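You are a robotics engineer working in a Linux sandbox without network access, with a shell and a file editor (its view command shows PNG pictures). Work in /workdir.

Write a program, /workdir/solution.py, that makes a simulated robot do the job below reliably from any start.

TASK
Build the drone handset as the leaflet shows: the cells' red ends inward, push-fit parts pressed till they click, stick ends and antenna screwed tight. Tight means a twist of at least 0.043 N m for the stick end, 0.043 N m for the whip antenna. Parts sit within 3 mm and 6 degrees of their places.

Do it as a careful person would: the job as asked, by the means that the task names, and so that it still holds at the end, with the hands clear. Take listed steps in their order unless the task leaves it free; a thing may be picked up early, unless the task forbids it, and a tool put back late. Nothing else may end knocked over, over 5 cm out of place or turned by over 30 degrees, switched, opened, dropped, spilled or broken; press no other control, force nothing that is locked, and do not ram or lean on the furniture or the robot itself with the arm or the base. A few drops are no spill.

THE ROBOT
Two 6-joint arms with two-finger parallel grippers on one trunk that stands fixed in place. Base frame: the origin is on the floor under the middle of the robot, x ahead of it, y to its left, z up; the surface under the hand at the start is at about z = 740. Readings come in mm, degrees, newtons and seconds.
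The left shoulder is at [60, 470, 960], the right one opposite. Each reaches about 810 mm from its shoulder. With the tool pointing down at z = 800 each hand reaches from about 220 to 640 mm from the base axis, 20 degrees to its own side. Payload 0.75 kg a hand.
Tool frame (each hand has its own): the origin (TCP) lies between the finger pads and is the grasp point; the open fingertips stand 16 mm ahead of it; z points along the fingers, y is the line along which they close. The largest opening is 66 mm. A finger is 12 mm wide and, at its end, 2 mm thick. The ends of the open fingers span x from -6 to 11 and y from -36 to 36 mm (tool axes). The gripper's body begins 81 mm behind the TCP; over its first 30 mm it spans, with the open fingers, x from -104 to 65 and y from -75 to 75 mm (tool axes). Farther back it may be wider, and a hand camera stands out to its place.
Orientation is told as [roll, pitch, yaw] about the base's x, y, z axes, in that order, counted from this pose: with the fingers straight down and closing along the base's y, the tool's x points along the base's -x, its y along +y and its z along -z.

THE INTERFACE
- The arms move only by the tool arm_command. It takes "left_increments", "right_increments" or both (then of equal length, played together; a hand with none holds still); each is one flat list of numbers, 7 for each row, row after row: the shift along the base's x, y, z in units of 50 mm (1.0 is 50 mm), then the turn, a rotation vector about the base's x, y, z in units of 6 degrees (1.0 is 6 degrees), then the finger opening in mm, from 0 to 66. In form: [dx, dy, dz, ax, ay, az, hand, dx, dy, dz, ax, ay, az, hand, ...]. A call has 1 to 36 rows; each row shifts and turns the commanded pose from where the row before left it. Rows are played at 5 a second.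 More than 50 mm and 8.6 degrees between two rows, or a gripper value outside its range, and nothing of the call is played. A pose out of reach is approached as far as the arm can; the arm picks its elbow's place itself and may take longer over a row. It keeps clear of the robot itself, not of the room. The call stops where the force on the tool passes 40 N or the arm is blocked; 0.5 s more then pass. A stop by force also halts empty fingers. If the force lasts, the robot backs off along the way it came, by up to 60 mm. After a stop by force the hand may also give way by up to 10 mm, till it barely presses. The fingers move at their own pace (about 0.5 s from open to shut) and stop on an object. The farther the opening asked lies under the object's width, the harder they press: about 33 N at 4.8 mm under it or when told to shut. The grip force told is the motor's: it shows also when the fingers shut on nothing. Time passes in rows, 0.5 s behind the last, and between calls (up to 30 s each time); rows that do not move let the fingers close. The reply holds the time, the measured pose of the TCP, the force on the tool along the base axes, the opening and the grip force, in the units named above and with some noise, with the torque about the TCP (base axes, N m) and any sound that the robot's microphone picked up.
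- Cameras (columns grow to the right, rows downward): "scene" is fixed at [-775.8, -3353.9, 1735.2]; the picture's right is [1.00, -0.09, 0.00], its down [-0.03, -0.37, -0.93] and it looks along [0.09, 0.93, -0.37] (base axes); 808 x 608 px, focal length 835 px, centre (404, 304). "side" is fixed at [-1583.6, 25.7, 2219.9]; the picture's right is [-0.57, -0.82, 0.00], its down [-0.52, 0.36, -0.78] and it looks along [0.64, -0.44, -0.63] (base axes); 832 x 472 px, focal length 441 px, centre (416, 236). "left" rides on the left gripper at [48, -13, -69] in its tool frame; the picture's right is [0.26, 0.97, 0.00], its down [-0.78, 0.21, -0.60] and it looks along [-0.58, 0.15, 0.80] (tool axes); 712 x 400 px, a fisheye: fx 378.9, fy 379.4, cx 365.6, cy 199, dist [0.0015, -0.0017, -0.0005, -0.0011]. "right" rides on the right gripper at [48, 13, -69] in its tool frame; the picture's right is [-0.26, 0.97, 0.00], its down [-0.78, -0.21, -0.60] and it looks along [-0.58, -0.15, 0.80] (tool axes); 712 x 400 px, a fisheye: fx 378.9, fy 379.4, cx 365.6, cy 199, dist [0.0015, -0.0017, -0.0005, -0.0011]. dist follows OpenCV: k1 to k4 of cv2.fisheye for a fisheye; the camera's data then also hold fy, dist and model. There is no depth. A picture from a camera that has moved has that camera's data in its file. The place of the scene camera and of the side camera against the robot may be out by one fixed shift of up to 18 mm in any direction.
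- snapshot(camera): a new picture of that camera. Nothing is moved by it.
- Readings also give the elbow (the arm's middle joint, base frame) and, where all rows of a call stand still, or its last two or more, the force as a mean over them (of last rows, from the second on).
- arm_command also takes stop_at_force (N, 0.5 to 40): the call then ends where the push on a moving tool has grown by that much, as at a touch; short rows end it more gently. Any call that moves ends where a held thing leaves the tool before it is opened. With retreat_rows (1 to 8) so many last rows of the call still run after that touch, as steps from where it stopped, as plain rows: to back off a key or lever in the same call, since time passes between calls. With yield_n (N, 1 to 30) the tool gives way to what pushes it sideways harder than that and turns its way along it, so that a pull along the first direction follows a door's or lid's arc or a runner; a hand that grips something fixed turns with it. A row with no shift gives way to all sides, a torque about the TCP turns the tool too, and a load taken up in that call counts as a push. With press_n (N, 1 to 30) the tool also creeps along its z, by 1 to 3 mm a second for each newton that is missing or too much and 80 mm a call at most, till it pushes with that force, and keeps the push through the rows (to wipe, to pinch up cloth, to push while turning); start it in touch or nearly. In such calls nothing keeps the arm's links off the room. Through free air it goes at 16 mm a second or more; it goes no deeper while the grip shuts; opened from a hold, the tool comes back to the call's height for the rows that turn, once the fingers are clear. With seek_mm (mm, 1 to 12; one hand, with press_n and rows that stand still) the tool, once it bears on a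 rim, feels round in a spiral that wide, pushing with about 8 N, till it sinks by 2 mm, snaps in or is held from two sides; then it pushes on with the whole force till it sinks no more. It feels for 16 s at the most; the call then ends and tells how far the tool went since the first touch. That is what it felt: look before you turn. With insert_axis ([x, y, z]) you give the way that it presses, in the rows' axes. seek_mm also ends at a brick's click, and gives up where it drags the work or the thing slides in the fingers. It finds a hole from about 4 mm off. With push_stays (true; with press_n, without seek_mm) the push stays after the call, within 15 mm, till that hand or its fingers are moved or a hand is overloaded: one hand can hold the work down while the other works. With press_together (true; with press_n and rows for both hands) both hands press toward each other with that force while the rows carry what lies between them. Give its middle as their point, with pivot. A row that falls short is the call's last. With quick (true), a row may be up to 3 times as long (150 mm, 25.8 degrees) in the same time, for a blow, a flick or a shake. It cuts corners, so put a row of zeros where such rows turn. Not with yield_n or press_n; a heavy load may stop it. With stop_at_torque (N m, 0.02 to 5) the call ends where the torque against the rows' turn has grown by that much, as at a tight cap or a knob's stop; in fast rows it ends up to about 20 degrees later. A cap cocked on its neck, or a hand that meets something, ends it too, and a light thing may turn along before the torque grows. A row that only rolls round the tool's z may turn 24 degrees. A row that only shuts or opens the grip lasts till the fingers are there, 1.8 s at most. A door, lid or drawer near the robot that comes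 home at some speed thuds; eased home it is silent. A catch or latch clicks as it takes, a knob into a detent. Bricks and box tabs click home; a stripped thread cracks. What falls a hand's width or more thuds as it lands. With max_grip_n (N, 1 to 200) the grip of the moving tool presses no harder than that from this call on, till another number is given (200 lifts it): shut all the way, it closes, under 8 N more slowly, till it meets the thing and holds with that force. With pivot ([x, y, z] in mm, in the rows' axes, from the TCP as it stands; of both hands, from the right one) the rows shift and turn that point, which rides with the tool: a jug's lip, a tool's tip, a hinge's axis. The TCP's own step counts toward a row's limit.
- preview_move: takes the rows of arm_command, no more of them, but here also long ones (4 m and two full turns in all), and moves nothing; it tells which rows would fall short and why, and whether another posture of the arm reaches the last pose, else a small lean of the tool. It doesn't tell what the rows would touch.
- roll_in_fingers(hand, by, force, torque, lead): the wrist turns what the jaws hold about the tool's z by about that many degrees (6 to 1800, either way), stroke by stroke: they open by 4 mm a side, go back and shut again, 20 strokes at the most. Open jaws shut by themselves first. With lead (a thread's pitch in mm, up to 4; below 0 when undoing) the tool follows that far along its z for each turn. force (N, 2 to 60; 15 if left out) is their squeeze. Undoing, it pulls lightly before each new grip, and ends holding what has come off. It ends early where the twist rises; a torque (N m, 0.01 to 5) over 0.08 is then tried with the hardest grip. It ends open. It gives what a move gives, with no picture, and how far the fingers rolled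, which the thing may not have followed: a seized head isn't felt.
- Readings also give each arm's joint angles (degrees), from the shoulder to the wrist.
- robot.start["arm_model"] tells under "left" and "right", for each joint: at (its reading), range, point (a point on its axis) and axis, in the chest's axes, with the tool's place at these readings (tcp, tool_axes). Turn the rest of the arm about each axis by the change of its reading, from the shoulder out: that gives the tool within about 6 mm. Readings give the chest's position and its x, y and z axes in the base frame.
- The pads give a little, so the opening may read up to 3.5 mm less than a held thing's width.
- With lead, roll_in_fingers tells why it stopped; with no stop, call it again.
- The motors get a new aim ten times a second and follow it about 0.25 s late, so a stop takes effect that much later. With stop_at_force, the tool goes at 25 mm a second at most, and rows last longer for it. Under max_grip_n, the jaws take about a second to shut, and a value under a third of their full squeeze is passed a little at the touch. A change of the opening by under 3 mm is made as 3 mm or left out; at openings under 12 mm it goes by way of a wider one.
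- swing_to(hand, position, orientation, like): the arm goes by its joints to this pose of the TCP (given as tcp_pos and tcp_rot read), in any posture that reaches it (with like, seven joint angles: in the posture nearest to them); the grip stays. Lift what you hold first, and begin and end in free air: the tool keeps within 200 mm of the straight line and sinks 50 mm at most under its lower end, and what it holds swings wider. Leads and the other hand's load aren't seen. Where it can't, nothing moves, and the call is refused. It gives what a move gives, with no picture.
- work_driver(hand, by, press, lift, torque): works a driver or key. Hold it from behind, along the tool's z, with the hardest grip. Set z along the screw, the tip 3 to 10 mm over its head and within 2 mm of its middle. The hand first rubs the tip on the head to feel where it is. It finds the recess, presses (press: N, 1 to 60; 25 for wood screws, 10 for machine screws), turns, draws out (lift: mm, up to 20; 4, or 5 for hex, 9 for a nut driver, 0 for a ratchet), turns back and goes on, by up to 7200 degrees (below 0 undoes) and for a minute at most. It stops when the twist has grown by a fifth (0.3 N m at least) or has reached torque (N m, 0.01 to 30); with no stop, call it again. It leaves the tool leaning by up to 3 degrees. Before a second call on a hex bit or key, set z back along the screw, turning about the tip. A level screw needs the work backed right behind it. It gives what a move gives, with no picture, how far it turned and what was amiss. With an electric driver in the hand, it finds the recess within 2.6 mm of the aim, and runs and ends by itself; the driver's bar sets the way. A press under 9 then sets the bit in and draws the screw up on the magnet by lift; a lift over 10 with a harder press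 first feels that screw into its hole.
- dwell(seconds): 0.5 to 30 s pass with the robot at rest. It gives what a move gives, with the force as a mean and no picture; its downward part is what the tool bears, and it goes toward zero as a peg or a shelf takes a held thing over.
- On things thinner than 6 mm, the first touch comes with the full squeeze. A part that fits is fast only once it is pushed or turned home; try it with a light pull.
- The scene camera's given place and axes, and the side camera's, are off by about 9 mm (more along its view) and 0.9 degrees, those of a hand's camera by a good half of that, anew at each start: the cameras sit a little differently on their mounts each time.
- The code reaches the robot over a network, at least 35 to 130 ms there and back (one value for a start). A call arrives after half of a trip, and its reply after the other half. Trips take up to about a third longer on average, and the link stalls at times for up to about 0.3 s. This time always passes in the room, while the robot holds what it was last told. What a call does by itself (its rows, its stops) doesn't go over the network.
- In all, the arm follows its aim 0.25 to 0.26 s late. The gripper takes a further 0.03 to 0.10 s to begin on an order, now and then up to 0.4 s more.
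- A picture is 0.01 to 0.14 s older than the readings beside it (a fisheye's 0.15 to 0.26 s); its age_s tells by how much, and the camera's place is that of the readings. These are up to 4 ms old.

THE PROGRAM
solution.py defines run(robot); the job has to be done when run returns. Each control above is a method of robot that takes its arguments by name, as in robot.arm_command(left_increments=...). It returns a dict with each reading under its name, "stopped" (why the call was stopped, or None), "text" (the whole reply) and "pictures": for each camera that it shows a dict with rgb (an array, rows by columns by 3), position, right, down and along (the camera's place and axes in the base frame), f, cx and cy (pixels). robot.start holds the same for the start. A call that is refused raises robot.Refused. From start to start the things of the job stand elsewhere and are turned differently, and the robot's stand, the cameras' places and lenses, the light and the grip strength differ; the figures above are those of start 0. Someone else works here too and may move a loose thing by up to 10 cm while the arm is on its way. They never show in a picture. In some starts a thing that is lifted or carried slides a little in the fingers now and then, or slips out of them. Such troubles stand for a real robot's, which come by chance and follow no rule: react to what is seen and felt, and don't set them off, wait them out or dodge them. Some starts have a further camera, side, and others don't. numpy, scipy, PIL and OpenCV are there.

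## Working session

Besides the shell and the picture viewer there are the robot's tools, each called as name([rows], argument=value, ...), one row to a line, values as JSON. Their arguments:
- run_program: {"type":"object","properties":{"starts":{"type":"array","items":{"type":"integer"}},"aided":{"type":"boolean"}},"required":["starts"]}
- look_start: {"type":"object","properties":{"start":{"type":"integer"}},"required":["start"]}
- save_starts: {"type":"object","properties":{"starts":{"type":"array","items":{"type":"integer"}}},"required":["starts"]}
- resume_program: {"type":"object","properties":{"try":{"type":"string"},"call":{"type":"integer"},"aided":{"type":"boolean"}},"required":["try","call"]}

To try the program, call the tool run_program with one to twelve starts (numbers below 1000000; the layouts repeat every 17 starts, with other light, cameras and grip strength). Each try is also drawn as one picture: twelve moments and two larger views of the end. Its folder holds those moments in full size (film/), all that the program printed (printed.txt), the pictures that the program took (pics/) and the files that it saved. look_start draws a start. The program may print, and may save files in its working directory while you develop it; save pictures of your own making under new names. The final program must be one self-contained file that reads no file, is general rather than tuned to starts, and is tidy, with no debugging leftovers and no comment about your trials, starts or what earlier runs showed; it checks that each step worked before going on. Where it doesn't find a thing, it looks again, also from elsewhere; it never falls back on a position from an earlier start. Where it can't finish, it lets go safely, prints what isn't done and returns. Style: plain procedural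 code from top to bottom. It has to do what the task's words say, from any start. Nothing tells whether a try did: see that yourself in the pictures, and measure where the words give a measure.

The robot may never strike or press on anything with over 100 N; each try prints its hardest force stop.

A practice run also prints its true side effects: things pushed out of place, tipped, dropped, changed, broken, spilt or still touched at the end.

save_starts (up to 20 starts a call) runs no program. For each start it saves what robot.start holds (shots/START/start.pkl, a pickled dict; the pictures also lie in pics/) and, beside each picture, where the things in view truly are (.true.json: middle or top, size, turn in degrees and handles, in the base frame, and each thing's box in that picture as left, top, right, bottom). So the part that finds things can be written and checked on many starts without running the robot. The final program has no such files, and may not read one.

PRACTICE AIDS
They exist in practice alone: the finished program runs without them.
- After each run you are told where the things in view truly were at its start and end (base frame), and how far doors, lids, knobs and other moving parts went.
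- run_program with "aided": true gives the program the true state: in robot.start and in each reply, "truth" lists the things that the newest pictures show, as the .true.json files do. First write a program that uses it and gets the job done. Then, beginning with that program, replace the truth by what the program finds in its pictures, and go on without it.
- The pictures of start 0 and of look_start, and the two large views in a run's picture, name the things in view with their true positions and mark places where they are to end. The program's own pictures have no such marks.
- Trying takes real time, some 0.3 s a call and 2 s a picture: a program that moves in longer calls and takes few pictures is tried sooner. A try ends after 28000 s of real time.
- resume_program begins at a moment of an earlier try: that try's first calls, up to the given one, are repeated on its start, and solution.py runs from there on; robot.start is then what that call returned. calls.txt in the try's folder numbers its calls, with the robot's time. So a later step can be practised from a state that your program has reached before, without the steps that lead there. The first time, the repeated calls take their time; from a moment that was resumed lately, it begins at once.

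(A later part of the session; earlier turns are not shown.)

```bash
cd /workdir && cat src/50_calibration.py src/60_survey.py src/65_detect.py src/70_map.py
```

```text
# ---------------------------------------------------------------- calibration

NOMINAL_TABLE = 740.0


def begin(robot):
    """Sets up the records of the two arms and the world from the first readings."""
    picture = robot.start["pictures"]["left"]
    world.robot, world.table, world.clutter, world.parts, world.reserved = robot, NOMINAL_TABLE, None, [], []
    world.rounds, world.clicks, world.failures, world.goal = 0, 0, [], None
    world.lens = Record(focal=np.array([picture["f"], picture["fy"]]), centre=np.array([picture["cx"], picture["cy"]]),
                        bend=np.r_[np.asarray(picture["dist"])[::-1], 1])
    for hand in HANDS:
        arms[hand] = Record(offsets=np.zeros(6), shift=np.zeros(3), table_colour=None, opening=OPEN, holding=None)
    note(robot.start)
    for hand, arm in arms.items():
        picture = robot.start["pictures"][hand]
        axes = np.array([picture[key] for key in ("right", "down", "along")]).T
        arm.mount = twist(untwist(inv(tool_pose(hand)) @ frame(picture["position"], axes)))
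        anchor(hand)


def find_mount(hand):
    """Finds where the camera sits on the gripper, from the outlines of the fingers at two openings."""
    arm = arms[hand]
    nominal, nothing, sightings = inv(arm.mount), np.zeros((HEIGHT, WIDTH), bool), []
    prior = spread(0.5, 6)
    for gap in (OPEN, 24):
        move(hand, gap=gap, pause=4)
        view = take_view(hand)
        model = make_model(finger_solids(view.gap), 1.5, 0)
        starts = [inv(arm.mount)] if sightings else [shifted(nominal, depth * Z) for depth in range(-12, 13, 3)]
        found = search(view, model, starts, 2 if sightings else 12, prior, 3, 5, (10, 6, 4, 2.5), np.eye(3)[:2],
                       hidden=nothing)
        if found.score < 0.5:
            raise Trouble("the fingers were not recognised in the picture")
        sightings.append((found.in_camera, found.information))
        arm.mount = inv(fuse(nominal, prior, sightings, spread(0.05, 0.05)))
    arm.finger_mount = arm.mount
    arm.opening = OPEN


def adjust(sightings):
    """Finds the joint offsets, camera mounts, table height and shell pose that explain the sightings best.

    The tool's position is taken to read nearly true in a middle posture; each arm is shifted as a whole to that end.
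    """
    shell, middle = world.shell, np.array([0, 18, 102, 0, 60, 0.0])
    of_arm = [1.2, 0.4, 0.4, 3, 2, 3, 0.15, 0.15, 0.15, 0.25, 0.25, 0.4, 1.2, 1.2, 1.2]
    scale = np.r_[of_arm, of_arm, 20, 50, 50, 1.5]

    def misses(values):
        for (hand, arm), own in zip(arms.items(), (values * scale)[:30].reshape(2, 15)):
            arm.offsets, arm.mount = own[:6], twist(own[6:12]) @ arm.finger_mount
            arm.shift = own[12:] + (forward(hand, middle) - forward(hand, middle + arm.offsets))[:3, 3]
        yaw, x, y, z = (values * scale)[30:]
        world.table = NOMINAL_TABLE + z
        world.shell = frame((shell[0, 3] + x, shell[1, 3] + y, world.table), turn(yaw * Z) @ shell[:3, :3])
        seen = np.array([untwist(inv(camera_pose(view) @ found.in_camera) @ world.shell) @ weight
                         for view, found, weight in sightings])
        return seen, 1 / np.sqrt(1 + (seen ** 2).sum(1, keepdims=True) / 16)

    values, each = np.zeros(len(scale)), np.eye(len(scale))
    for step in range(6):
        seen, trust = misses(values)
        trust = trust if step > 1 else 1
        slopes = np.array([((misses(values + 0.01 * one)[0] - seen) * trust).ravel() / 0.01 for one in each]).T
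        values -= np.linalg.solve(slopes.T @ slopes + each, slopes.T @ (seen * trust).ravel() + values)
    misses(values)


def sight_shell(view, span, turns):
    """Looks for the bare back shell near where it is expected; gives a sighting for `adjust`, or None."""
    model, camera = MODELS["back shell"], camera_pose(view)
    poses = [inv(camera) @ world.shell @ frame(rotation=degrees * Z) for degrees in turns]
    found = search(view, model, poses, span, spread(4, 15), 3 if span > 10 else 2, 4 if span > 10 else 1, (12, 7, 4))
    found = fit(view, model, found.in_camera, spread(10, 30), (3, 2.5))
    if found.score < 0.42 or found.length < 150:
        return None
    return view, found, np.linalg.cholesky(inv(inv(found.information) + inv(spread(0.12, 0.4))))


def calibrate(hand, sightings):
    """Looks at the back shell in many postures, and adjusts the calibration after each."""
    count = 0
    for nearest, swing, elevation, roll in ((300, 0, 50, 0), (260, -35, 45, 15), (240, 40, 45, -15), (250, 0, 30, 0),
                                            (200, 0, 72, 0), (200, -80, 55, -15), (200, 80, 55, 15), (200, 130, 65, 0),
                                            (200, -130, 65, 0), (280, 20, 35, 25), (300, -20, 65, -25),
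                                            (280, -15, 35, -25)):
        target = world.shell[:3, 3] + 10 * Z
        poses = [looking(hand, target, distance, heading(target - shoulder(hand)) + swing, elevation, roll)
                 for distance in range(nearest, 420, 20)]
        poses = [pose for pose in poses if reachable(hand, pose, 3) and pose[2, 3] > world.table + 105]
        if not poses:
            continue
        move(hand, poses[0]) if count else travel(hand, poses[0])
        sighting = sight_shell(take_view(hand), 40 if count < 3 else 10, (-4, 0, 4) if count < 3 else (0,))
        if sighting:
            count += 1
            sightings.append(sighting)
            adjust(sightings)
    if count < 2:
        raise Trouble("the back shell was not seen well enough to calibrate the %s arm" % hand)


# ---------------------------------------------------------------- survey

def on_plane(view, pixels, height):
    """Where the rays of these pixels meet the level plane that high above the table."""
    camera = camera_pose(view)
    directions = rays(np.asarray(pixels, float)) @ camera[:3, :3].T
    drop = np.minimum(directions[..., 2:], -0.05)
    return camera[:3, 3] + directions * (world.table + height - camera[2, 3]) / drop


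def survey_poses(hand, shift=0):
    """Tool poses from which the camera sees this arm's half of the table."""
    columns = (560, 420, 280, 150, 30) if hand == "left" else (-340, -220, -100, 0)
    poses = []
    for x, distance, elevation, ys in ((320, 270, 74, columns), (470, 270, 70, columns[::-1]), (630, 310, 54, columns)):
        for y in ys:
            target = np.array([x + shift, y + shift, world.table])
            choices = [looking(hand, target, distance, 0.6 * heading(target - shoulder(hand)) + shift, elevation - less)
                       for less in range(0, 20, 4)]
            poses += [pose for pose in choices if reachable(hand, pose, 2)][:1]
    return poses


def look_round(hand, shift=0):
    """Pictures of this arm's half of the table."""
    views = []
    for pose in survey_poses(hand, shift):
        move(hand, pose, gap=OPEN) if views else travel(hand, pose, OPEN)
        views.append(take_view(hand))
    return views


def look_about(place):
    """Pictures of the table round a place, from three sides."""
    hand, target, views = "left" if place[1] > -40 else "right", np.r_[place[:2], world.table], []
    for swing, elevation in ((40, 60), (0, 70), (-40, 60)):
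        poses = [looking(hand, target, distance, heading(target - shoulder(hand)) + swing, elevation - less)
                 for less in range(0, 30, 6) for distance in (250, 300)]
        for pose in [pose for pose in poses if reachable(hand, pose, 2)][:1]:
            travel(hand, pose, OPEN)
            views.append(take_view(hand))
    return views


def find_shell(views):
    """Finds the back shell as a large grey patch that its model fits; gives a sighting of it, or None."""
    patches = []
    for view in views:
        red, green, blue = cv2.split(cv2.GaussianBlur(view.image, (0, 0), 2))
        grey = view.free & (blue > 0.9 * red) & (blue < 1.5 * red) & (green < 1.3 * red) & (green > 0.1) & (green < 0.55)
        grey = cv2.morphologyEx(grey.astype(np.uint8), cv2.MORPH_CLOSE, np.ones((15, 15)))
        for contour in cv2.findContours(grey, cv2.RETR_EXTERNAL, cv2.CHAIN_APPROX_SIMPLE)[0]:
            centre, sides, slant = cv2.minAreaRect(on_plane(view, contour[:, 0], 15)[:, :2].astype(np.float32))
            patches.append((norm(np.sort(sides) - [140, 184]), centre, slant, view))
    for _, centre, slant, view in sorted(patches, key=lambda patch: patch[0])[:6]:
        world.shell = frame((*centre, world.table), slant * Z)
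        sighting = sight_shell(view, 20, [quarter + fine for quarter in range(0, 360, 90) for fine in (-4, 0, 4)])
        if sighting:
            seen = camera_pose(view) @ sighting[1].in_camera
            world.shell = frame((*seen[:2, 3], world.table), heading(seen[:, 0]) * Z)
            return sighting
    return None




# ---------------------------------------------------------------- finding the parts

HUES = ("red", "green", "blue", "yellow", "dark", "wood", "table", "white", "grey", "other")


def hues(image):
    """The index in HUES of each pixel."""
    red, green, blue = np.moveaxis(np.maximum(image, 0) + 0.03, -1, 0)
    warm, cool, light = np.log(red / green), np.log(blue / green), np.maximum(np.maximum(red, green), blue)
    rules = [(warm > 0.65) & (cool > -0.8) & (cool < 0.4) & (light > 0.2),
             (warm < -0.35) & (cool < -0.1) & (light > 0.17),
             (warm < -0.3) & (light > 0.23),
             (cool < -1.15) & (light > 0.28),
             light < 0.25,
             (cool < -0.32) & (warm > 0.17),
             (cool < -0.125) & (np.abs(warm - 0.09) < 0.1),
             (light > 0.66) & (np.abs(cool) < 0.2),
             (np.abs(warm) < 0.2) & (np.abs(cool) < 0.25)]
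    return np.select(rules, range(len(rules)), len(rules)).astype(np.uint8)


def patches(view, kind, covered):
    """Places on the table where a view shows a patch like this kind's, each with how unlike it is."""
    spec, camera = KINDS[kind], camera_pose(view)
    mask = ((view.hues == HUES.index(spec.hue)) & view.free & ~covered).astype(np.uint8)
    mask = cv2.morphologyEx(cv2.morphologyEx(mask, cv2.MORPH_OPEN, np.ones((3, 3))), cv2.MORPH_CLOSE, np.ones((7, 7)))
    count, labels, stats, centres = cv2.connectedComponentsWithStats(mask)
    cut = set(labels[cv2.erode(np.pad(view.free[1:-1, 1:-1], 1).astype(np.uint8), np.ones((5, 5))) == 0])
    found = []
    for k in range(1, count):
        place = on_plane(view, centres[k], {"antenna": 50, "display": 21}.get(kind, spec.middle[2] * 0.8))
        distance = norm(place - camera[:3, 3])
        unlike = abs(np.log(stats[k, cv2.CC_STAT_AREA] * (distance / world.lens.focal[0]) ** 2 / spec.area))
        if unlike < 1.2 and distance < 480 and 215 < place[0] < 830 and -500 < place[1] < 700:
            found.append((unlike + distance / 400 + (k in cut), place, view))
    return found


def hue_match(view, kind, in_camera):
    """How well the part's own colour fills its outline in a view, and ends there."""
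    solids, hue = SOLIDS[kind], HUES.index(KINDS[kind].hue)
    inside, near, wide = (silhouette(solids, in_camera, grow) for grow in (0, 3, 7))
    rows, columns = np.nonzero(inside & view.free)
    if len(rows) < 30:
        return 0
    rows, columns = rows[::len(rows) // 400 + 1], columns[::len(rows) // 400 + 1]
    _, which, _ = cast(solids, inv(in_camera)[:3, 3], rays(np.c_[columns, rows]) @ in_camera[:3, :3])
    own = np.r_[hues(np.array([GREY if s.colour == STEEL else s.colour for s in solids])) == hue, False][which]
    filled = (view.hues[rows, columns] == hue)[own].sum() / (own.sum() + 1)
    ring = (view.hues == hue)[wide & ~near & view.free]
    return min(1, filled / 0.7) * (1 - ring.sum() / (len(ring) + 1))


def share_in_view(view, kind, pose):
    """The share of a part that lies in the free part of a view."""
    pixels = project(apply(inv(camera_pose(view)) @ pose, MODELS[kind].points[::5])).round().astype(int)
    inside = ((pixels >= 0) & (pixels < [WIDTH, HEIGHT])).all(1)
    return view.free[tuple(pixels[inside].T[::-1])].sum() / len(pixels)


def yaws(kind, up):
    """The turns on the table that make a part look different."""
    symmetry = KINDS[kind].symmetry if abs(up[2]) > 0.9 else 2 if kind == "stick end" else 1
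    return np.arange(0, 360 / symmetry, 8 if kind == "front shell" else 12) if symmetry else [0]


def settle_pose(part):
    """Takes a part to lie flat on the table unless it is clearly seen not to."""
    if part.kind == "cell" or (KINDS[part.kind].symmetry == 0 and abs(part.pose[2, 2]) < 0.7):
        axis, top, middle = (X, Z, 9 * Z) if part.kind == "cell" else (Z, X, 0 * Z)
        up = part.pose[2, :3]
        roll = np.degrees(np.arctan2(np.cross(top, up) @ axis, top @ up))
        part.pose = part.pose @ frame(middle, roll * axis) @ frame(-middle)
    up = upper_side(part.pose)
    flat = laid_down(part.kind, part.pose, up)
    rise = apply(part.pose, KINDS[part.kind].middle)[2] - apply(flat, KINDS[part.kind].middle)[2]
    part.flat = angle(part.pose[:3, :3] @ up, Z) < 6 and rise < 5
    if part.flat:
        part.pose = flat


def confirm(kind, start, views):
    """Fits a part to several views together; gives it with a merit between 0 and 1."""
    pose, prior = start, spread(5, (4, 4, 3), start)
    for span in (7, 1):
        fits = [search(view, MODELS[kind], [inv(camera_pose(view)) @ pose], span, prior, 1.5, 2, (4, 2.5)) for view in views]
        sightings = [(camera_pose(view) @ found.in_camera, found.information) for view, found in zip(views, fits)]
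        pose = fuse(start, spread(10, 8), sightings, spread(0.7, 1.2))
    merits = [found.score * hue_match(view, kind, found.in_camera) for view, found in zip(views, fits)]
    return Record(kind=kind, pose=pose, seat=None, places=[], merit=np.mean(sorted(merits)[-3:]) * (1 if len(views) > 1 else 0.9))


def examine(kind, place, view, views, up):
    """Fits a kind of part at a place in one view, and checks it in others; gives the part with its merit."""
    model, camera = MODELS[kind], camera_pose(view)
    part = Record(kind=kind, pose=laid_down(kind, frame(place - KINDS[kind].middle), up))
    if kind == "antenna" and up[2] > 0.9:
        part.pose = shifted(part.pose, 10 * Z)
    span = 40 if kind == "front shell" else 14
    found = search(view, model, [inv(camera) @ turned(part, yaw) for yaw in yaws(kind, up)], span,
                   spread((3, 3, 10), (8, 8, 1.5), part.pose), 3 if span > 20 else 2, 4)
    part.pose, part.merit = camera @ found.in_camera, 0
    if found.score * hue_match(view, kind, found.in_camera) < 0.22:
        return part
    shares = [share_in_view(other, kind, part.pose) for other in views]
    distances = [norm(camera_pose(other)[:3, 3] - middle_of(part)) for other in views]
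    best = sorted(range(len(views)), key=lambda k: distances[k] / (shares[k] ** 2 + 0.01))[:4]
    chosen = [views[k] for k in best if shares[k] > 0.5 and distances[k] < 520] or [view]
    part = confirm(kind, part.pose, chosen)
    if up is X and part.merit < 0.62:
        leaning = [shifted(part.pose @ frame(KINDS[kind].middle, lean * Y) @ frame(-KINDS[kind].middle), 2 * Z)
                   for lean in (-20, 20)]
        part = max([part] + [confirm(kind, pose, chosen) for pose in leaning], key=lambda part: part.merit)
    return part


def on_table():
    """The parts that no hand holds; those that are fitted lie where the back shell takes them."""
    for part in world.parts:
        if part.seat is not None:
            part.pose = world.shell @ part.seat
    return [part for part in world.parts if all(part is not arm.holding for arm in arms.values())]


def known_solids():
    """The solids of everything that is known to be on the table, each with its pose."""
    return [(SOLIDS["back shell"], world.shell)] + [(SOLIDS[part.kind], part.pose) for part in on_table()]


def missing(kind):
    return sum(seat.kind == kind for seat in SEATS) - sum(part.kind == kind for part in world.parts)


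def overlaps(part):
    """Whether the middle of a part lies in something that is already known."""
    for solids, pose in known_solids():
        point = apply(inv(pose), middle_of(part))
        if any((solid.normals @ point < solid.levels + 2).all() for solid in solids):
            return True
    return False


def find_parts(views):
    """Adds the parts that these views show and that are not known yet to world.parts, the surest first."""
    covered = [np.any([silhouette(solids, inv(camera_pose(view)) @ pose, 3) for solids, pose in known_solids()], axis=0)
               for view in views]
    tried, candidates = [], []

    def accept(least):
        for part in sorted(candidates, key=lambda part: -part.merit):
            if part.merit > least and missing(part.kind) and not overlaps(part):
                settle_pose(part)
                world.parts.append(part)
                for view, mask in zip(views, covered):
                    mask |= silhouette(SOLIDS[part.kind], inv(camera_pose(view)) @ part.pose, 3)

    for sweep, least in enumerate((0.5, 0.42, 0.34)):
        for kind in filter(missing, KINDS):
            seeds = sorted((seed for view, mask in zip(views, covered) for seed in patches(view, kind, mask)),
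                           key=lambda seed: seed[0])
            for up in KINDS[kind].ups[:sweep + 1]:
                budget, near = 3 + 2 * missing(kind), 50 if kind == "front shell" else 10
                for _, place, view in seeds:
                    if budget and missing(kind) and not any(k == kind and u is up and norm(p - place) < near
                                                            for k, u, p in tried):
                        budget -= 1
                        tried.append((kind, up, place))
                        candidates.append(examine(kind, place, view, views, up))
                        accept(0.64)
        accept(least)


# ---------------------------------------------------------------- what is in the way

MAP_ORIGIN, MAP_SIZE = np.array([150, -560]), (760, 1320)
RACK_HEIGHT, TALLEST = 11, 85


def map_clutter(views):
    """Heights of everything but the parts, per square millimetre: what no view shows to be free counts as filled."""
    cells = np.moveaxis(np.mgrid[:MAP_SIZE[0]:2, :MAP_SIZE[1]:2], 0, -1) + MAP_ORIGIN + 0.5
    heights = np.full(cells.shape[:2], TALLEST, np.float32) if world.clutter is None else world.clutter[::2, ::2].copy()
    for view in views:
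        to_camera = inv(camera_pose(view))
        bare = view.hues == HUES.index("table")
        bare |= np.any([silhouette(solids, to_camera @ pose, 4) for solids, pose in known_solids()], axis=0)
        low = bare | (view.hues == HUES.index("wood"))
        bare, low = (cv2.erode(cv2.medianBlur((mask & view.free).astype(np.uint8), 5), np.ones((5, 5))) for mask in (bare, low))
        near = norm(cells - camera_pose(view)[:2, 3], axis=-1) < 380
        for level in (0, 5, RACK_HEIGHT, 18, 26, 36, 48, 62):
            open_ = near & (heights > level)
            pixels = project(apply(to_camera, np.c_[cells[open_], np.full(open_.sum(), world.table + level)]))
            pixels = np.clip(pixels.round().astype(int) + 1, 0, [WIDTH + 1, HEIGHT + 1])
            free = np.pad(bare if level < RACK_HEIGHT else low, 1)[pixels[:, 1], pixels[:, 0]]
            heights[open_] = np.where(free, level, heights[open_])
    heights[cells[..., 0] < np.where(cells[..., 1] > -370, 278, 262)] = 0
    heights = cv2.medianBlur(heights, 3)
    racks = cv2.morphologyEx((heights == RACK_HEIGHT).astype(np.uint8), cv2.MORPH_OPEN, np.ones((3, 3)))
    for contour in cv2.findContours(racks, cv2.RETR_EXTERNAL, cv2.CHAIN_APPROX_SIMPLE)[0]:
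        corners = cv2.boxPoints(cv2.minAreaRect(contour))
        if cv2.contourArea(contour) > max(500, 0.65 * cv2.contourArea(corners)):
            rack = cv2.fillConvexPoly(np.zeros_like(heights), corners.round().astype(np.int32), RACK_HEIGHT)
            heights = np.maximum(heights, rack)
    world.clutter = np.kron(heights, np.ones((2, 2), np.float32))


def stamp(heights, solids, pose):
    """Raises a height map to the tops of these solids."""
    for solid in solids:
        points = apply(pose, solid.starts)
        cells = np.clip(points[:, :2] - MAP_ORIGIN, 0, np.array(MAP_SIZE) - 1)
        low, high = cells.min(0).astype(int), cells.max(0).astype(int) + 2
        window = heights[low[0]:high[0], low[1]:high[1]]
        hull = cv2.convexHull(((cells - low)[:, ::-1] * 16).astype(np.int32))
        top = cv2.fillConvexPoly(np.zeros_like(window), hull, points[:, 2].max() - world.table, cv2.LINE_4, 4)
        np.maximum(window, top, out=window)


def height_map(*without):
    """Heights above the table of everything that stands on it, except for these parts."""
    heights = world.clutter.copy()
    stamp(heights, SOLIDS["back shell"], world.shell)
    for part in on_table():
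        if not any(part is other for other in without):
            stamp(heights, SOLIDS[part.kind], part.pose)
    return heights


def widened(heights, radius):
    return cv2.dilate(heights, cv2.getStructuringElement(cv2.MORPH_ELLIPSE, (2 * radius + 1, 2 * radius + 1)))


def headroom(heights, poses, points):
    """For each of a stack of poses: how high the lowest of these points stays above a height map."""
    spots = placed(poses, points)
    cells = np.clip((spots[..., :2] - MAP_ORIGIN).round().astype(int), 0, np.array(MAP_SIZE) - 1)
    return (spots[..., 2] - world.table - heights[cells[..., 0], cells[..., 1]]).min(1)


def some_points(kind):
    return MODELS[kind].points[::len(MODELS[kind].points) // 150 + 1]


def finger_points(gap):
    """Points on the two fingers, in the tool frame."""
    back, along, out, side = np.meshgrid([0, 2, 4, 7, 10, 14, 19, 25, 32, 40, 50, 62], np.linspace(0, 1, 5), [0, 1], [-1, 1])
    return np.stack([-1.5 - 0.355 * back + along * (11 + 0.55 * back),
                     side * (gap / 2 + 0.1 * back + out * (1.6 + 0.36 * back)), 15 - back], -1).reshape(-1, 3)


BODY_POINTS = np.array([(x, y, z) for x, z in ((-36, -84), (-24, -63), (-8, -63), (8, -63), (24, -63), (34, -84))
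                        for y in range(-76, 77, 12)]
                       + [(x, y, z) for x, z in ((46, -76), (56, -72), (66, -81), (-50, -100), (-64, -100), (-78, -97),
                                                 (-91, -95), (-104, -95)) for y in range(-30, 31, 12)], float)
```

```bash
cd /workdir && cat src/75_plan.py src/80_handle.py
```

```text
# ---------------------------------------------------------------- planning grips and places

MARGINS = ((7, 4, 0), (4.5, 2, 12), (3, 1, 30), (2, 0, 70))
TIP_CLEARANCE = 2.0


def room(heights):
    """A height map widened for each of MARGINS: (play beside each finger, widening, cost)."""
    return [widened(heights, grow) for _, grow, _ in MARGINS] + [widened(heights, 8)]


def play_for(maps, poses, width):
    """For each tool pose: the most play with which the open hand stands free, and its cost (infinite for none)."""
    play, cost = np.zeros(len(poses)), np.full(len(poses), np.inf)
    open_ = headroom(maps[-1], poses, BODY_POINTS) > 4
    for heights, (margin, _, price) in zip(maps, MARGINS):
        index = np.nonzero(open_ & (cost == np.inf))[0]
        index = index[headroom(heights, poses[index], finger_points(min(width + 2 * margin, OPEN))) > 0.3]
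        play[index], cost[index] = margin, price
    return play, cost


def reach_cost(hand, poses):
    """Infinite for tool poses out of reach; growing toward the limits, and high where a step has failed before."""
    degrees, millimetres = leeway(hand, poses)
    cost = 1.5 * np.maximum(0, 14 - degrees) + 4 * np.maximum(0, 28 - millimetres)
    for change in (inv(pose) @ poses for failed, pose in world.failures if failed == hand):
        cost += 50 * ((norm(change[:, :3, 3], axis=1) < 25) & (np.trace(change, axis1=1, axis2=2) > 3.85))
    return np.where((degrees > 1.5) & (millimetres > 0), cost, np.inf)


def standoff(pose, distance=42):
    """Where the hand waits and looks before it goes to this pose."""
    return pose @ frame(-distance * Z)


def upright(part):
    return part.pose[2, 2] > 0.97 and (part.flat or part.kind == "antenna")


def fitting_grips(kind):
    """The grips from straight above, in the part's frame, with their holds."""
    spec = KINDS[kind]
    aside = 0 if kind in ("stick end", "antenna") else 2.5
    tool = frame(aside * X, TOOL_DOWN)
    return [(frame((*hold.point[:2], spec.tip + 15), (heading(hold.axis) + side) * Z) @ tool, hold)
            for hold in spec.holds if not hold.cost for side in (90, -90)]


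def seat_cost(goals, grip, width, maps):
    """How good a grip is for putting a part at each of these poses in the shell: play for the fingers and cost."""
    poses = world.shell @ goals @ grip
    play, cost = play_for(maps, poses, width - 4.5)
    return np.maximum(play - 2.25, 0.5), cost + reach_cost("left", poses) + reach_cost("left", frame(45 * Z) @ poses)


def plan_fitting(part, seat):
    """The best grip of the left hand that takes a part as it stands right to its seat, or None."""
    if not upright(part):
        return None
    maps, plans = room(height_map(part)), []
    goals = np.array([seat.pose @ frame(rotation=yaw * Z) for yaw in np.arange(0, 360, 360 / (KINDS[part.kind].symmetry or 24))])
    for grip, hold in fitting_grips(part.kind):
        poses = np.array([part.pose @ grip, standoff(part.pose @ grip)])
        play, cost = play_for(maps, poses[:1], hold.width)
        cost = cost[0] + reach_cost("left", poses).sum() + 0.05 * abs(joints_for("left", poses[0])[5])
        if cost < np.inf:
            release, costs = seat_cost(goals, grip, hold.width, maps)
            costs = costs + 0.15 * np.abs(joints_for("left", world.shell @ goals @ grip)[:, 5])
            k = costs.argmin()
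            plans.append(Record(hand="left", grip=grip, hold=hold, width=hold.width, play=play[0], cost=cost + costs[k],
                                goal=goals[k], release=release[k]))
    return min((plan for plan in plans if plan.cost < np.inf), key=lambda plan: plan.cost, default=None)


def above_table(poses, width):
    """Tool poses raised, in the plane between the fingers, as far as the fingertips need; and how far that was."""
    low = (finger_points(min(width + 10, OPEN)) @ poses[:, 2, :3].T + poses[:, 2, 3]).min(0)
    climb = poses[:, 2, :3] * [1, 0, 1]
    shift = climb * (np.maximum(0, world.table + TIP_CLEARANCE - low) / (climb ** 2).sum(1))[:, None]
    raised = poses.copy()
    raised[:, :3, 3] += np.einsum("nij,nj->ni", poses[:, :3, :3], shift)
    return raised, shift


def carrying_grips(part, maps):
    """All grips by which either hand can take a part as it lies, the best first."""
    plans = []
    tilts = (-56, -49, -40, -30, -15, 0, 15, 30, 42)
    round_ = not KINDS[part.kind].symmetry and abs(part.pose[2, 2]) > 0.7
    for hold in KINDS[part.kind].holds:
        axis = part.pose[:3, :3] @ hold.axis
        if abs(axis[2]) > (0.6 if KINDS[part.kind].symmetry or hold.cost or round_ else 0.1):
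            continue
        for skew in (0,) if round_ or hold.width > 40 else (0, -15, 15, -30, 30, -42, 42):
            width = (hold.width + 14 * abs(np.sin(np.radians(skew)))) / np.cos(np.radians(skew))
            ways = np.array(list(itertools.product((90, -90), (0,) if round_ else (0, -12, 12, -24, 24), tilts)))
            poses = np.tile(np.eye(4), (len(ways), 1, 1))
            poses[:, :3, :3] = (turn((heading(axis) + skew + ways[:, :1]) * Z) @ TOOL_DOWN
                                @ turn(ways[:, 1:2] * X) @ turn(ways[:, 2:] * Y))
            poses[:, :3, 3] = apply(part.pose, hold.point) - poses[:, :3, :3] @ [3.5, 0, 10]
            poses, shift = above_table(poses, width)
            costs = hold.cost + 1.3 * abs(skew) + np.abs(ways[:, 1:]) @ [2, 0.15] + 8 * (ways[:, 2] > 0)
            costs = np.where((shift[:, 2] > -4) & (np.abs(shift[:, 0]) < 5.5), costs, np.inf)
            for hand in HANDS:
                total = costs + reach_cost(hand, poses) + reach_cost(hand, standoff(poses))
                index = np.nonzero(total < np.inf)[0]
                play, cost = play_for(maps, poses[index], width)
                cost += np.maximum(play_for(maps, standoff(poses[index], 20), width)[1] - 100, 0)
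                plans += [Record(hand=hand, grip=inv(part.pose) @ poses[k], hold=hold, width=width, play=own,
                                 cost=total[k] + extra)
                          for k, own, extra in zip(index, play, cost) if extra < np.inf]
    return sorted(plans, key=lambda plan: plan.cost)


def squared(grip, hold):
    """What a grip becomes when the closing fingers turn the part square between them."""
    axis = hold.axis * np.sign(hold.axis @ grip[:3, 1])
    rotation = unit(np.cross(grip[:3, 1], axis)) * angle(grip[:3, 1], axis)
    grip = frame(hold.point, rotation) @ frame(-hold.point) @ grip
    return shifted(grip, axis * (axis @ (hold.point - grip[:3, 3])))


def raising_grip(kind, up):
    """The slanting grip, in the part's frame, that stands it up again when this side of it points up."""
    return frame(KINDS[kind].middle, np.array([Z, np.cross(-up, Z), -up]).T) @ frame(rotation=-49 * Y) @ frame((-6, 0, -12))


def work_left(kind, poses):
    """A measure of the handling that a part would still need at each of these poses before it can be fitted."""
    middles = poses[:, :3, :3] @ KINDS[kind].middle + poses[:, :3, 3]
    distance = norm((middles - shoulder("left"))[:, :2], axis=1)
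    if poses[0, 2, 2] < -0.9:
        return 450 + 0.3 * distance
    if poses[0, 2, 2] > 0.9:
        ready = np.min([reach_cost("left", standoff(poses @ grip)) for grip, _ in fitting_grips(kind)[:2]], axis=0)
        return np.minimum(ready + 0.15 * np.maximum(0, distance - 480), 150 + 0.3 * distance)
    grips = poses @ raising_grip(kind, poses[0, 2, :3])
    return np.minimum(150 + reach_cost("left", grips) + reach_cost("left", standoff(grips)), 300 + 0.3 * distance)


def plan_place(part, hand, grip, width, maps, spots):
    """The best place for a part that is held by this grip: its pose there and the cost, or None."""
    up = upper_side(part.pose)
    ups = [up] + ([Z] if up[2] == 0 else [X, -X, Y, -Y] if up[2] < 0 else [])
    spots = spots[norm(spots[:, :2] - shoulder(hand)[:2], axis=1) < 740]
    choices = []
    for up in ups:
        resting = laid_down(part.kind, part.pose, up)
        resting = frame(-apply(resting, KINDS[part.kind].middle) * [1, 1, 0]) @ resting
        poses = np.array([frame(rotation=yaw * Z) @ resting for yaw in range(0, 360, 15)])
        if headroom(np.zeros(MAP_SIZE), poses[:1] @ grip, BODY_POINTS)[0] < 4:
            continue
        poses = np.repeat(poses[None], len(spots), 0)
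        poses[:, :, :2, 3] += spots[:, None, :2]
        poses = poses.reshape(-1, 4, 4)
        costs = reach_cost(hand, poses @ grip) + np.repeat(spots[:, 2], 24)
        poses, costs = poses[costs < np.inf], costs[costs < np.inf]
        if not len(poses):
            continue
        costs += work_left(part.kind, poses) + reach_cost(hand, standoff(poses @ grip, 35))
        costs += 0.04 * norm(poses[:, :2, 3] - part.pose[:2, 3], axis=1) + 0.04 * np.abs(joints_for(hand, poses @ grip)[:, 3:]).sum(1)
        order = np.argsort(costs)[:min(3000, np.isfinite(costs).sum())]
        for first in range(0, len(order), 150):
            index = order[first:first + 150]
            free = headroom(maps[-1], poses[index], some_points(part.kind)) > -0.5
            for coming in [grip] + ([raising_grip(part.kind, up)] if up[2] == 0 else []):
                free &= headroom(maps[-1], standoff(poses[index] @ coming, 30), BODY_POINTS) > 4
                free &= headroom(maps[-1], poses[index] @ coming, BODY_POINTS) > 4
                free &= headroom(maps[0], frame(2 * Z) @ poses[index] @ coming, finger_points(min(width + 12, OPEN))) > 0
            if free.any():
                choices.append((poses[index[free][0]], costs[index[free][0]]))
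                break
    return min(choices, key=lambda choice: choice[1], default=None)


def free_spots(part, heights):
    """Places on the table with room for a part, each as x, y and the cost of its neighbours being near."""
    distance = cv2.distanceTransform((heights < 3).astype(np.uint8), cv2.DIST_L2, 5)
    extent = np.abs(MODELS[part.kind].points - KINDS[part.kind].middle)[:, :2].max(0)
    step = 25 if part.kind == "front shell" else 16
    spots = np.array(list(itertools.product(range(300, 690, step), range(-200, 620, step))))
    around = distance[tuple((spots - MAP_ORIGIN).T)]
    cost = 2.5 * np.maximum(0, (0 if part.kind == "front shell" else extent.max()) + 30 - around)
    for earlier in part.places:
        cost += 200 * (norm(spots - earlier[:2], axis=1) < 50)
    return np.c_[spots, cost][around > (extent.min() * 0.6 if part.kind == "front shell" else extent.min() + 14)]


def table_map(part):
    """The height map for putting a part down, with the ground that is to stay clear filled in."""
    heights = height_map(part)
    heights[:268 - MAP_ORIGIN[0]] = 5
    for pose in world.reserved:
        stamp(heights, [box(0, 0, 200, 156, 0, 5, GREY)], pose)
    return heights


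def plan_carrying(part):
    """The grip from which a part can be put down so that least is left to do, or None."""
    heights = table_map(part)
    maps, spots, best, seen = room(heights), free_spots(part, heights), None, set()
    for plan in carrying_grips(part, room(height_map(part))):
        kind_of_grip = (plan.hand, *np.round(7 * plan.grip[2, :3]), round(7 * (part.pose @ plan.grip)[2, 0]))
        if best and plan.cost > best.cost:
            break
        if kind_of_grip not in seen:
            seen.add(kind_of_grip)
            place = plan_place(part, plan.hand, squared(plan.grip, plan.hold), plan.hold.width, maps, spots)
            if place and (not best or plan.cost + place[1] < best.cost):
                best = Record(**{**vars(plan), "cost": plan.cost + place[1]}, place=place[0])
    return best


# ---------------------------------------------------------------- taking and putting down

def find_bore(part, view):
    """Turns a stick end's pose end for end if a close view shows its dark bore to be at the other end."""
    in_camera, ring = inv(camera_pose(view)) @ part.pose, np.c_[circle(np.arange(0, 360, 30)), np.zeros(12)]
    for height, outward in ((0, -1), (19.9, 1)):
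        if outward * unit(inv(in_camera)[:3, 3] - height * Z)[2] > 0.3:
            pixels = project(apply(in_camera, np.array([ring, 4.6 * ring]) + height * Z))
            inner, outer = sample(view.image, pixels)[..., 0].mean(1)
            if (inner < 0.78 * outer) == (outward > 0):
                part.pose = part.pose @ frame(19.9 * Z, 180 * X)


def look_closely(hand, part):
    """Takes the pose of a part anew from a picture made just before it is gripped."""
    view = take_view(hand)
    camera, spec = camera_pose(view), KINDS[part.kind]
    standing_round = not spec.symmetry and abs(part.pose[2, 2]) > 0.7
    guesses = [turned(part, yaw) for yaw in ((0,) if standing_round else (0, -9, 9))]
    if part.kind == "main board":
        guesses.append(turned(part, 180))
    if part.flat or upright(part):
        prior = spread((0.7, 0.7, 0.1 if standing_round else 10), (8, 8, 1), part.pose)
    else:
        prior = spread(8, (6, 6, 3), part.pose)
    fits = [search(view, MODELS[part.kind], [inv(camera) @ guess], 9, prior, 2.5, 2, (8, 4, 2.5)) for guess in guesses]
    found = max(fits, key=lambda found: found.score)
    merit = found.score * hue_match(view, part.kind, found.in_camera)
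    debug("close", part, view, found, merit, untwist(inv(part.pose) @ camera @ found.in_camera))
    if merit < 0.3 and found.score < 0.5:
        raise Trouble("the %s is not where it was" % part.kind)
    part.pose = camera @ found.in_camera
    if part.kind == "stick end":
        find_bore(part, view)
    if part.flat:
        part.pose = laid_down(part.kind, part.pose, upper_side(part.pose))


def fit_held(view, part, firm, **scene):
    """Takes the pose of a held part anew; `firm` is the prior for one that has not slid in the fingers."""
    mount, model = arms[view.hand].mount, MODELS[part.kind]
    held = inv(mount) @ part.in_hand
    found = fit(view, model, held, firm, (7, 4, 2.5), **scene)
    starts = [inv(mount) @ shifted(part.in_hand, shift) for shift in (-3 * Z, 0 * Z, 3 * Z, 7 * Z, 4 * X, -4 * X)]
    slid = [fit(view, model, start, spread((1, 5, 2), (2, 0.5, 2), part.in_hand), (7, 4, 2.5), **scene) for start in starts]
    found = max([found] + slid, key=lambda each: each.score + 0.17 * (each is found))
    if found.score > 0.3:
        part.in_hand = mount @ found.in_camera
    return found


def pick(part, planner):
    """Grips a part in the way that the planner chooses, after a close look, and lifts it; gives the plan."""
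    for _ in range(3):
        plan, before = planner(part), part.pose
        if not plan:
            raise Trouble("there is no way to grip the %s" % part.kind)
        hand = plan.hand
        travel(hand, standoff(part.pose @ plan.grip), OPEN)
        look_closely(hand, part)
        change = untwist(inv(before) @ part.pose)
        if norm(change[:3]) < 12 and norm(apply(before, KINDS[part.kind].middle) - middle_of(part)) < 7:
            break
    else:
        raise Trouble("the %s was not seen twice in the same place" % part.kind)
    arm = arms[hand]
    goal = above_table((part.pose @ plan.grip)[None], plan.width)[0][0]
    near = standoff(goal, 13)
    move(hand, near, gap=plan.width + 2 * plan.play, speed=15)
    settle(hand, near, (min(1.5, 0.3 * plan.play), 3))
    move(hand, goal, speed=7, pause=1)
    settle(hand, goal, (2.5, 1.2), tries=2)
    if norm((tool_pose(hand) - goal)[:3, 3]) > 5:
        raise Trouble("the fingers did not get round the %s" % part.kind)
    move(hand, gap=0, pause=3)
    debug("gripped", None, untwist(inv(goal) @ tool_pose(hand)), arm.gap, plan.width)
    if not plan.hold.width - 4 < arm.gap < plan.width + 4:
        move(hand, gap=plan.width + 2 * plan.play, pause=3)
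        raise Trouble("the fingers did not close on the %s" % part.kind)
    part.in_hand = inv(squared(inv(part.pose) @ tool_pose(hand), plan.hold))
    arm.holding = part
    if not move(hand, lifted(hand, tool_pose(hand), 30), speed=12):
        raise Trouble("the %s could not be lifted" % part.kind)
    view, before = take_view(hand), part.in_hand
    found = fit_held(view, part, spread((0.7, 0.7, 2), (1.5, 0.5, 0.6), part.in_hand))
    debug("hand", part, view, found, untwist(part.in_hand @ inv(before)))
    return plan


def press(hand, forces, rows, clicks=np.inf):
    """Pushes down with each of these forces till the tool sinks no more or the count of clicks is passed; then rests."""
    for force in forces:
        for _ in range(4):
            height = tool_pose(hand)[2, 3]
            send(hand, [[0] * 6 + [arms[hand].opening]] * rows, press_n=force, insert_axis=[0.0, 0.0, -1.0])
            debug("pressed", None, force, world.clicks - clicks, height - tool_pose(hand)[2, 3])
            if world.clicks > clicks or height - tool_pose(hand)[2, 3] < 2.5:
                break
        if world.clicks > clicks:
            break
    anchor(hand)


def sway(hand, force, reach, degrees):
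    """Pushes down lightly while the tool goes to and fro in all level directions and about its axis."""
    phase = np.linspace(0, 2 * np.pi, 34)
    path = np.c_[reach / 50 * np.sin(np.outer(phase, (2, 3))), np.zeros((len(phase), 3)), degrees / 6 * np.sin(4 * phase)]
    send(hand, [[*step, arms[hand].opening] for step in np.diff(path, axis=0)], press_n=force, insert_axis=[0.0, 0.0, -1.0])
    anchor(hand)


def let_go(hand, play):
    """Opens the fingers a little and draws them off the part."""
    arm = arms[hand]
    part, arm.holding = arm.holding, None
    part.pose = tool_pose(hand) @ part.in_hand
    if arm.opening < arm.gap - 2:
        move(hand, gap=arm.gap + 2 * play + 2.2, pause=2)
    away = standoff(tool_pose(hand), 32)
    move(hand, away if reachable(hand, away) else lifted(hand, tool_pose(hand), 32), speed=12, pause=0)


def put_down(hand):
    """Sets the held part on the table where least is left to do with it."""
    arm = arms[hand]
    part = arm.holding
    part.pose = tool_pose(hand) @ part.in_hand
    heights = table_map(part)
    place = plan_place(part, hand, inv(part.in_hand), arm.gap, room(heights), free_spots(part, heights))
    if not place:
        raise Trouble("there is no room for the %s" % part.kind)
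    goal = place[0] @ inv(part.in_hand)
    travel(hand, shifted(goal, 14 * Z))
    move(hand, shifted(goal, 2 * Z), speed=8, pause=0)
    press(hand, [3], 4)
    debug("placed", None, untwist(inv(place[0]) @ tool_pose(hand) @ part.in_hand))
    let_go(hand, 5.5)
    part.pose = laid_down(part.kind, part.pose, upper_side(place[0]))
    part.flat = True
    part.places.append(middle_of(part))


def carry(part):
    """Brings a part a step nearer to being ready for fitting."""
    put_down(pick(part, plan_carrying).hand)
```

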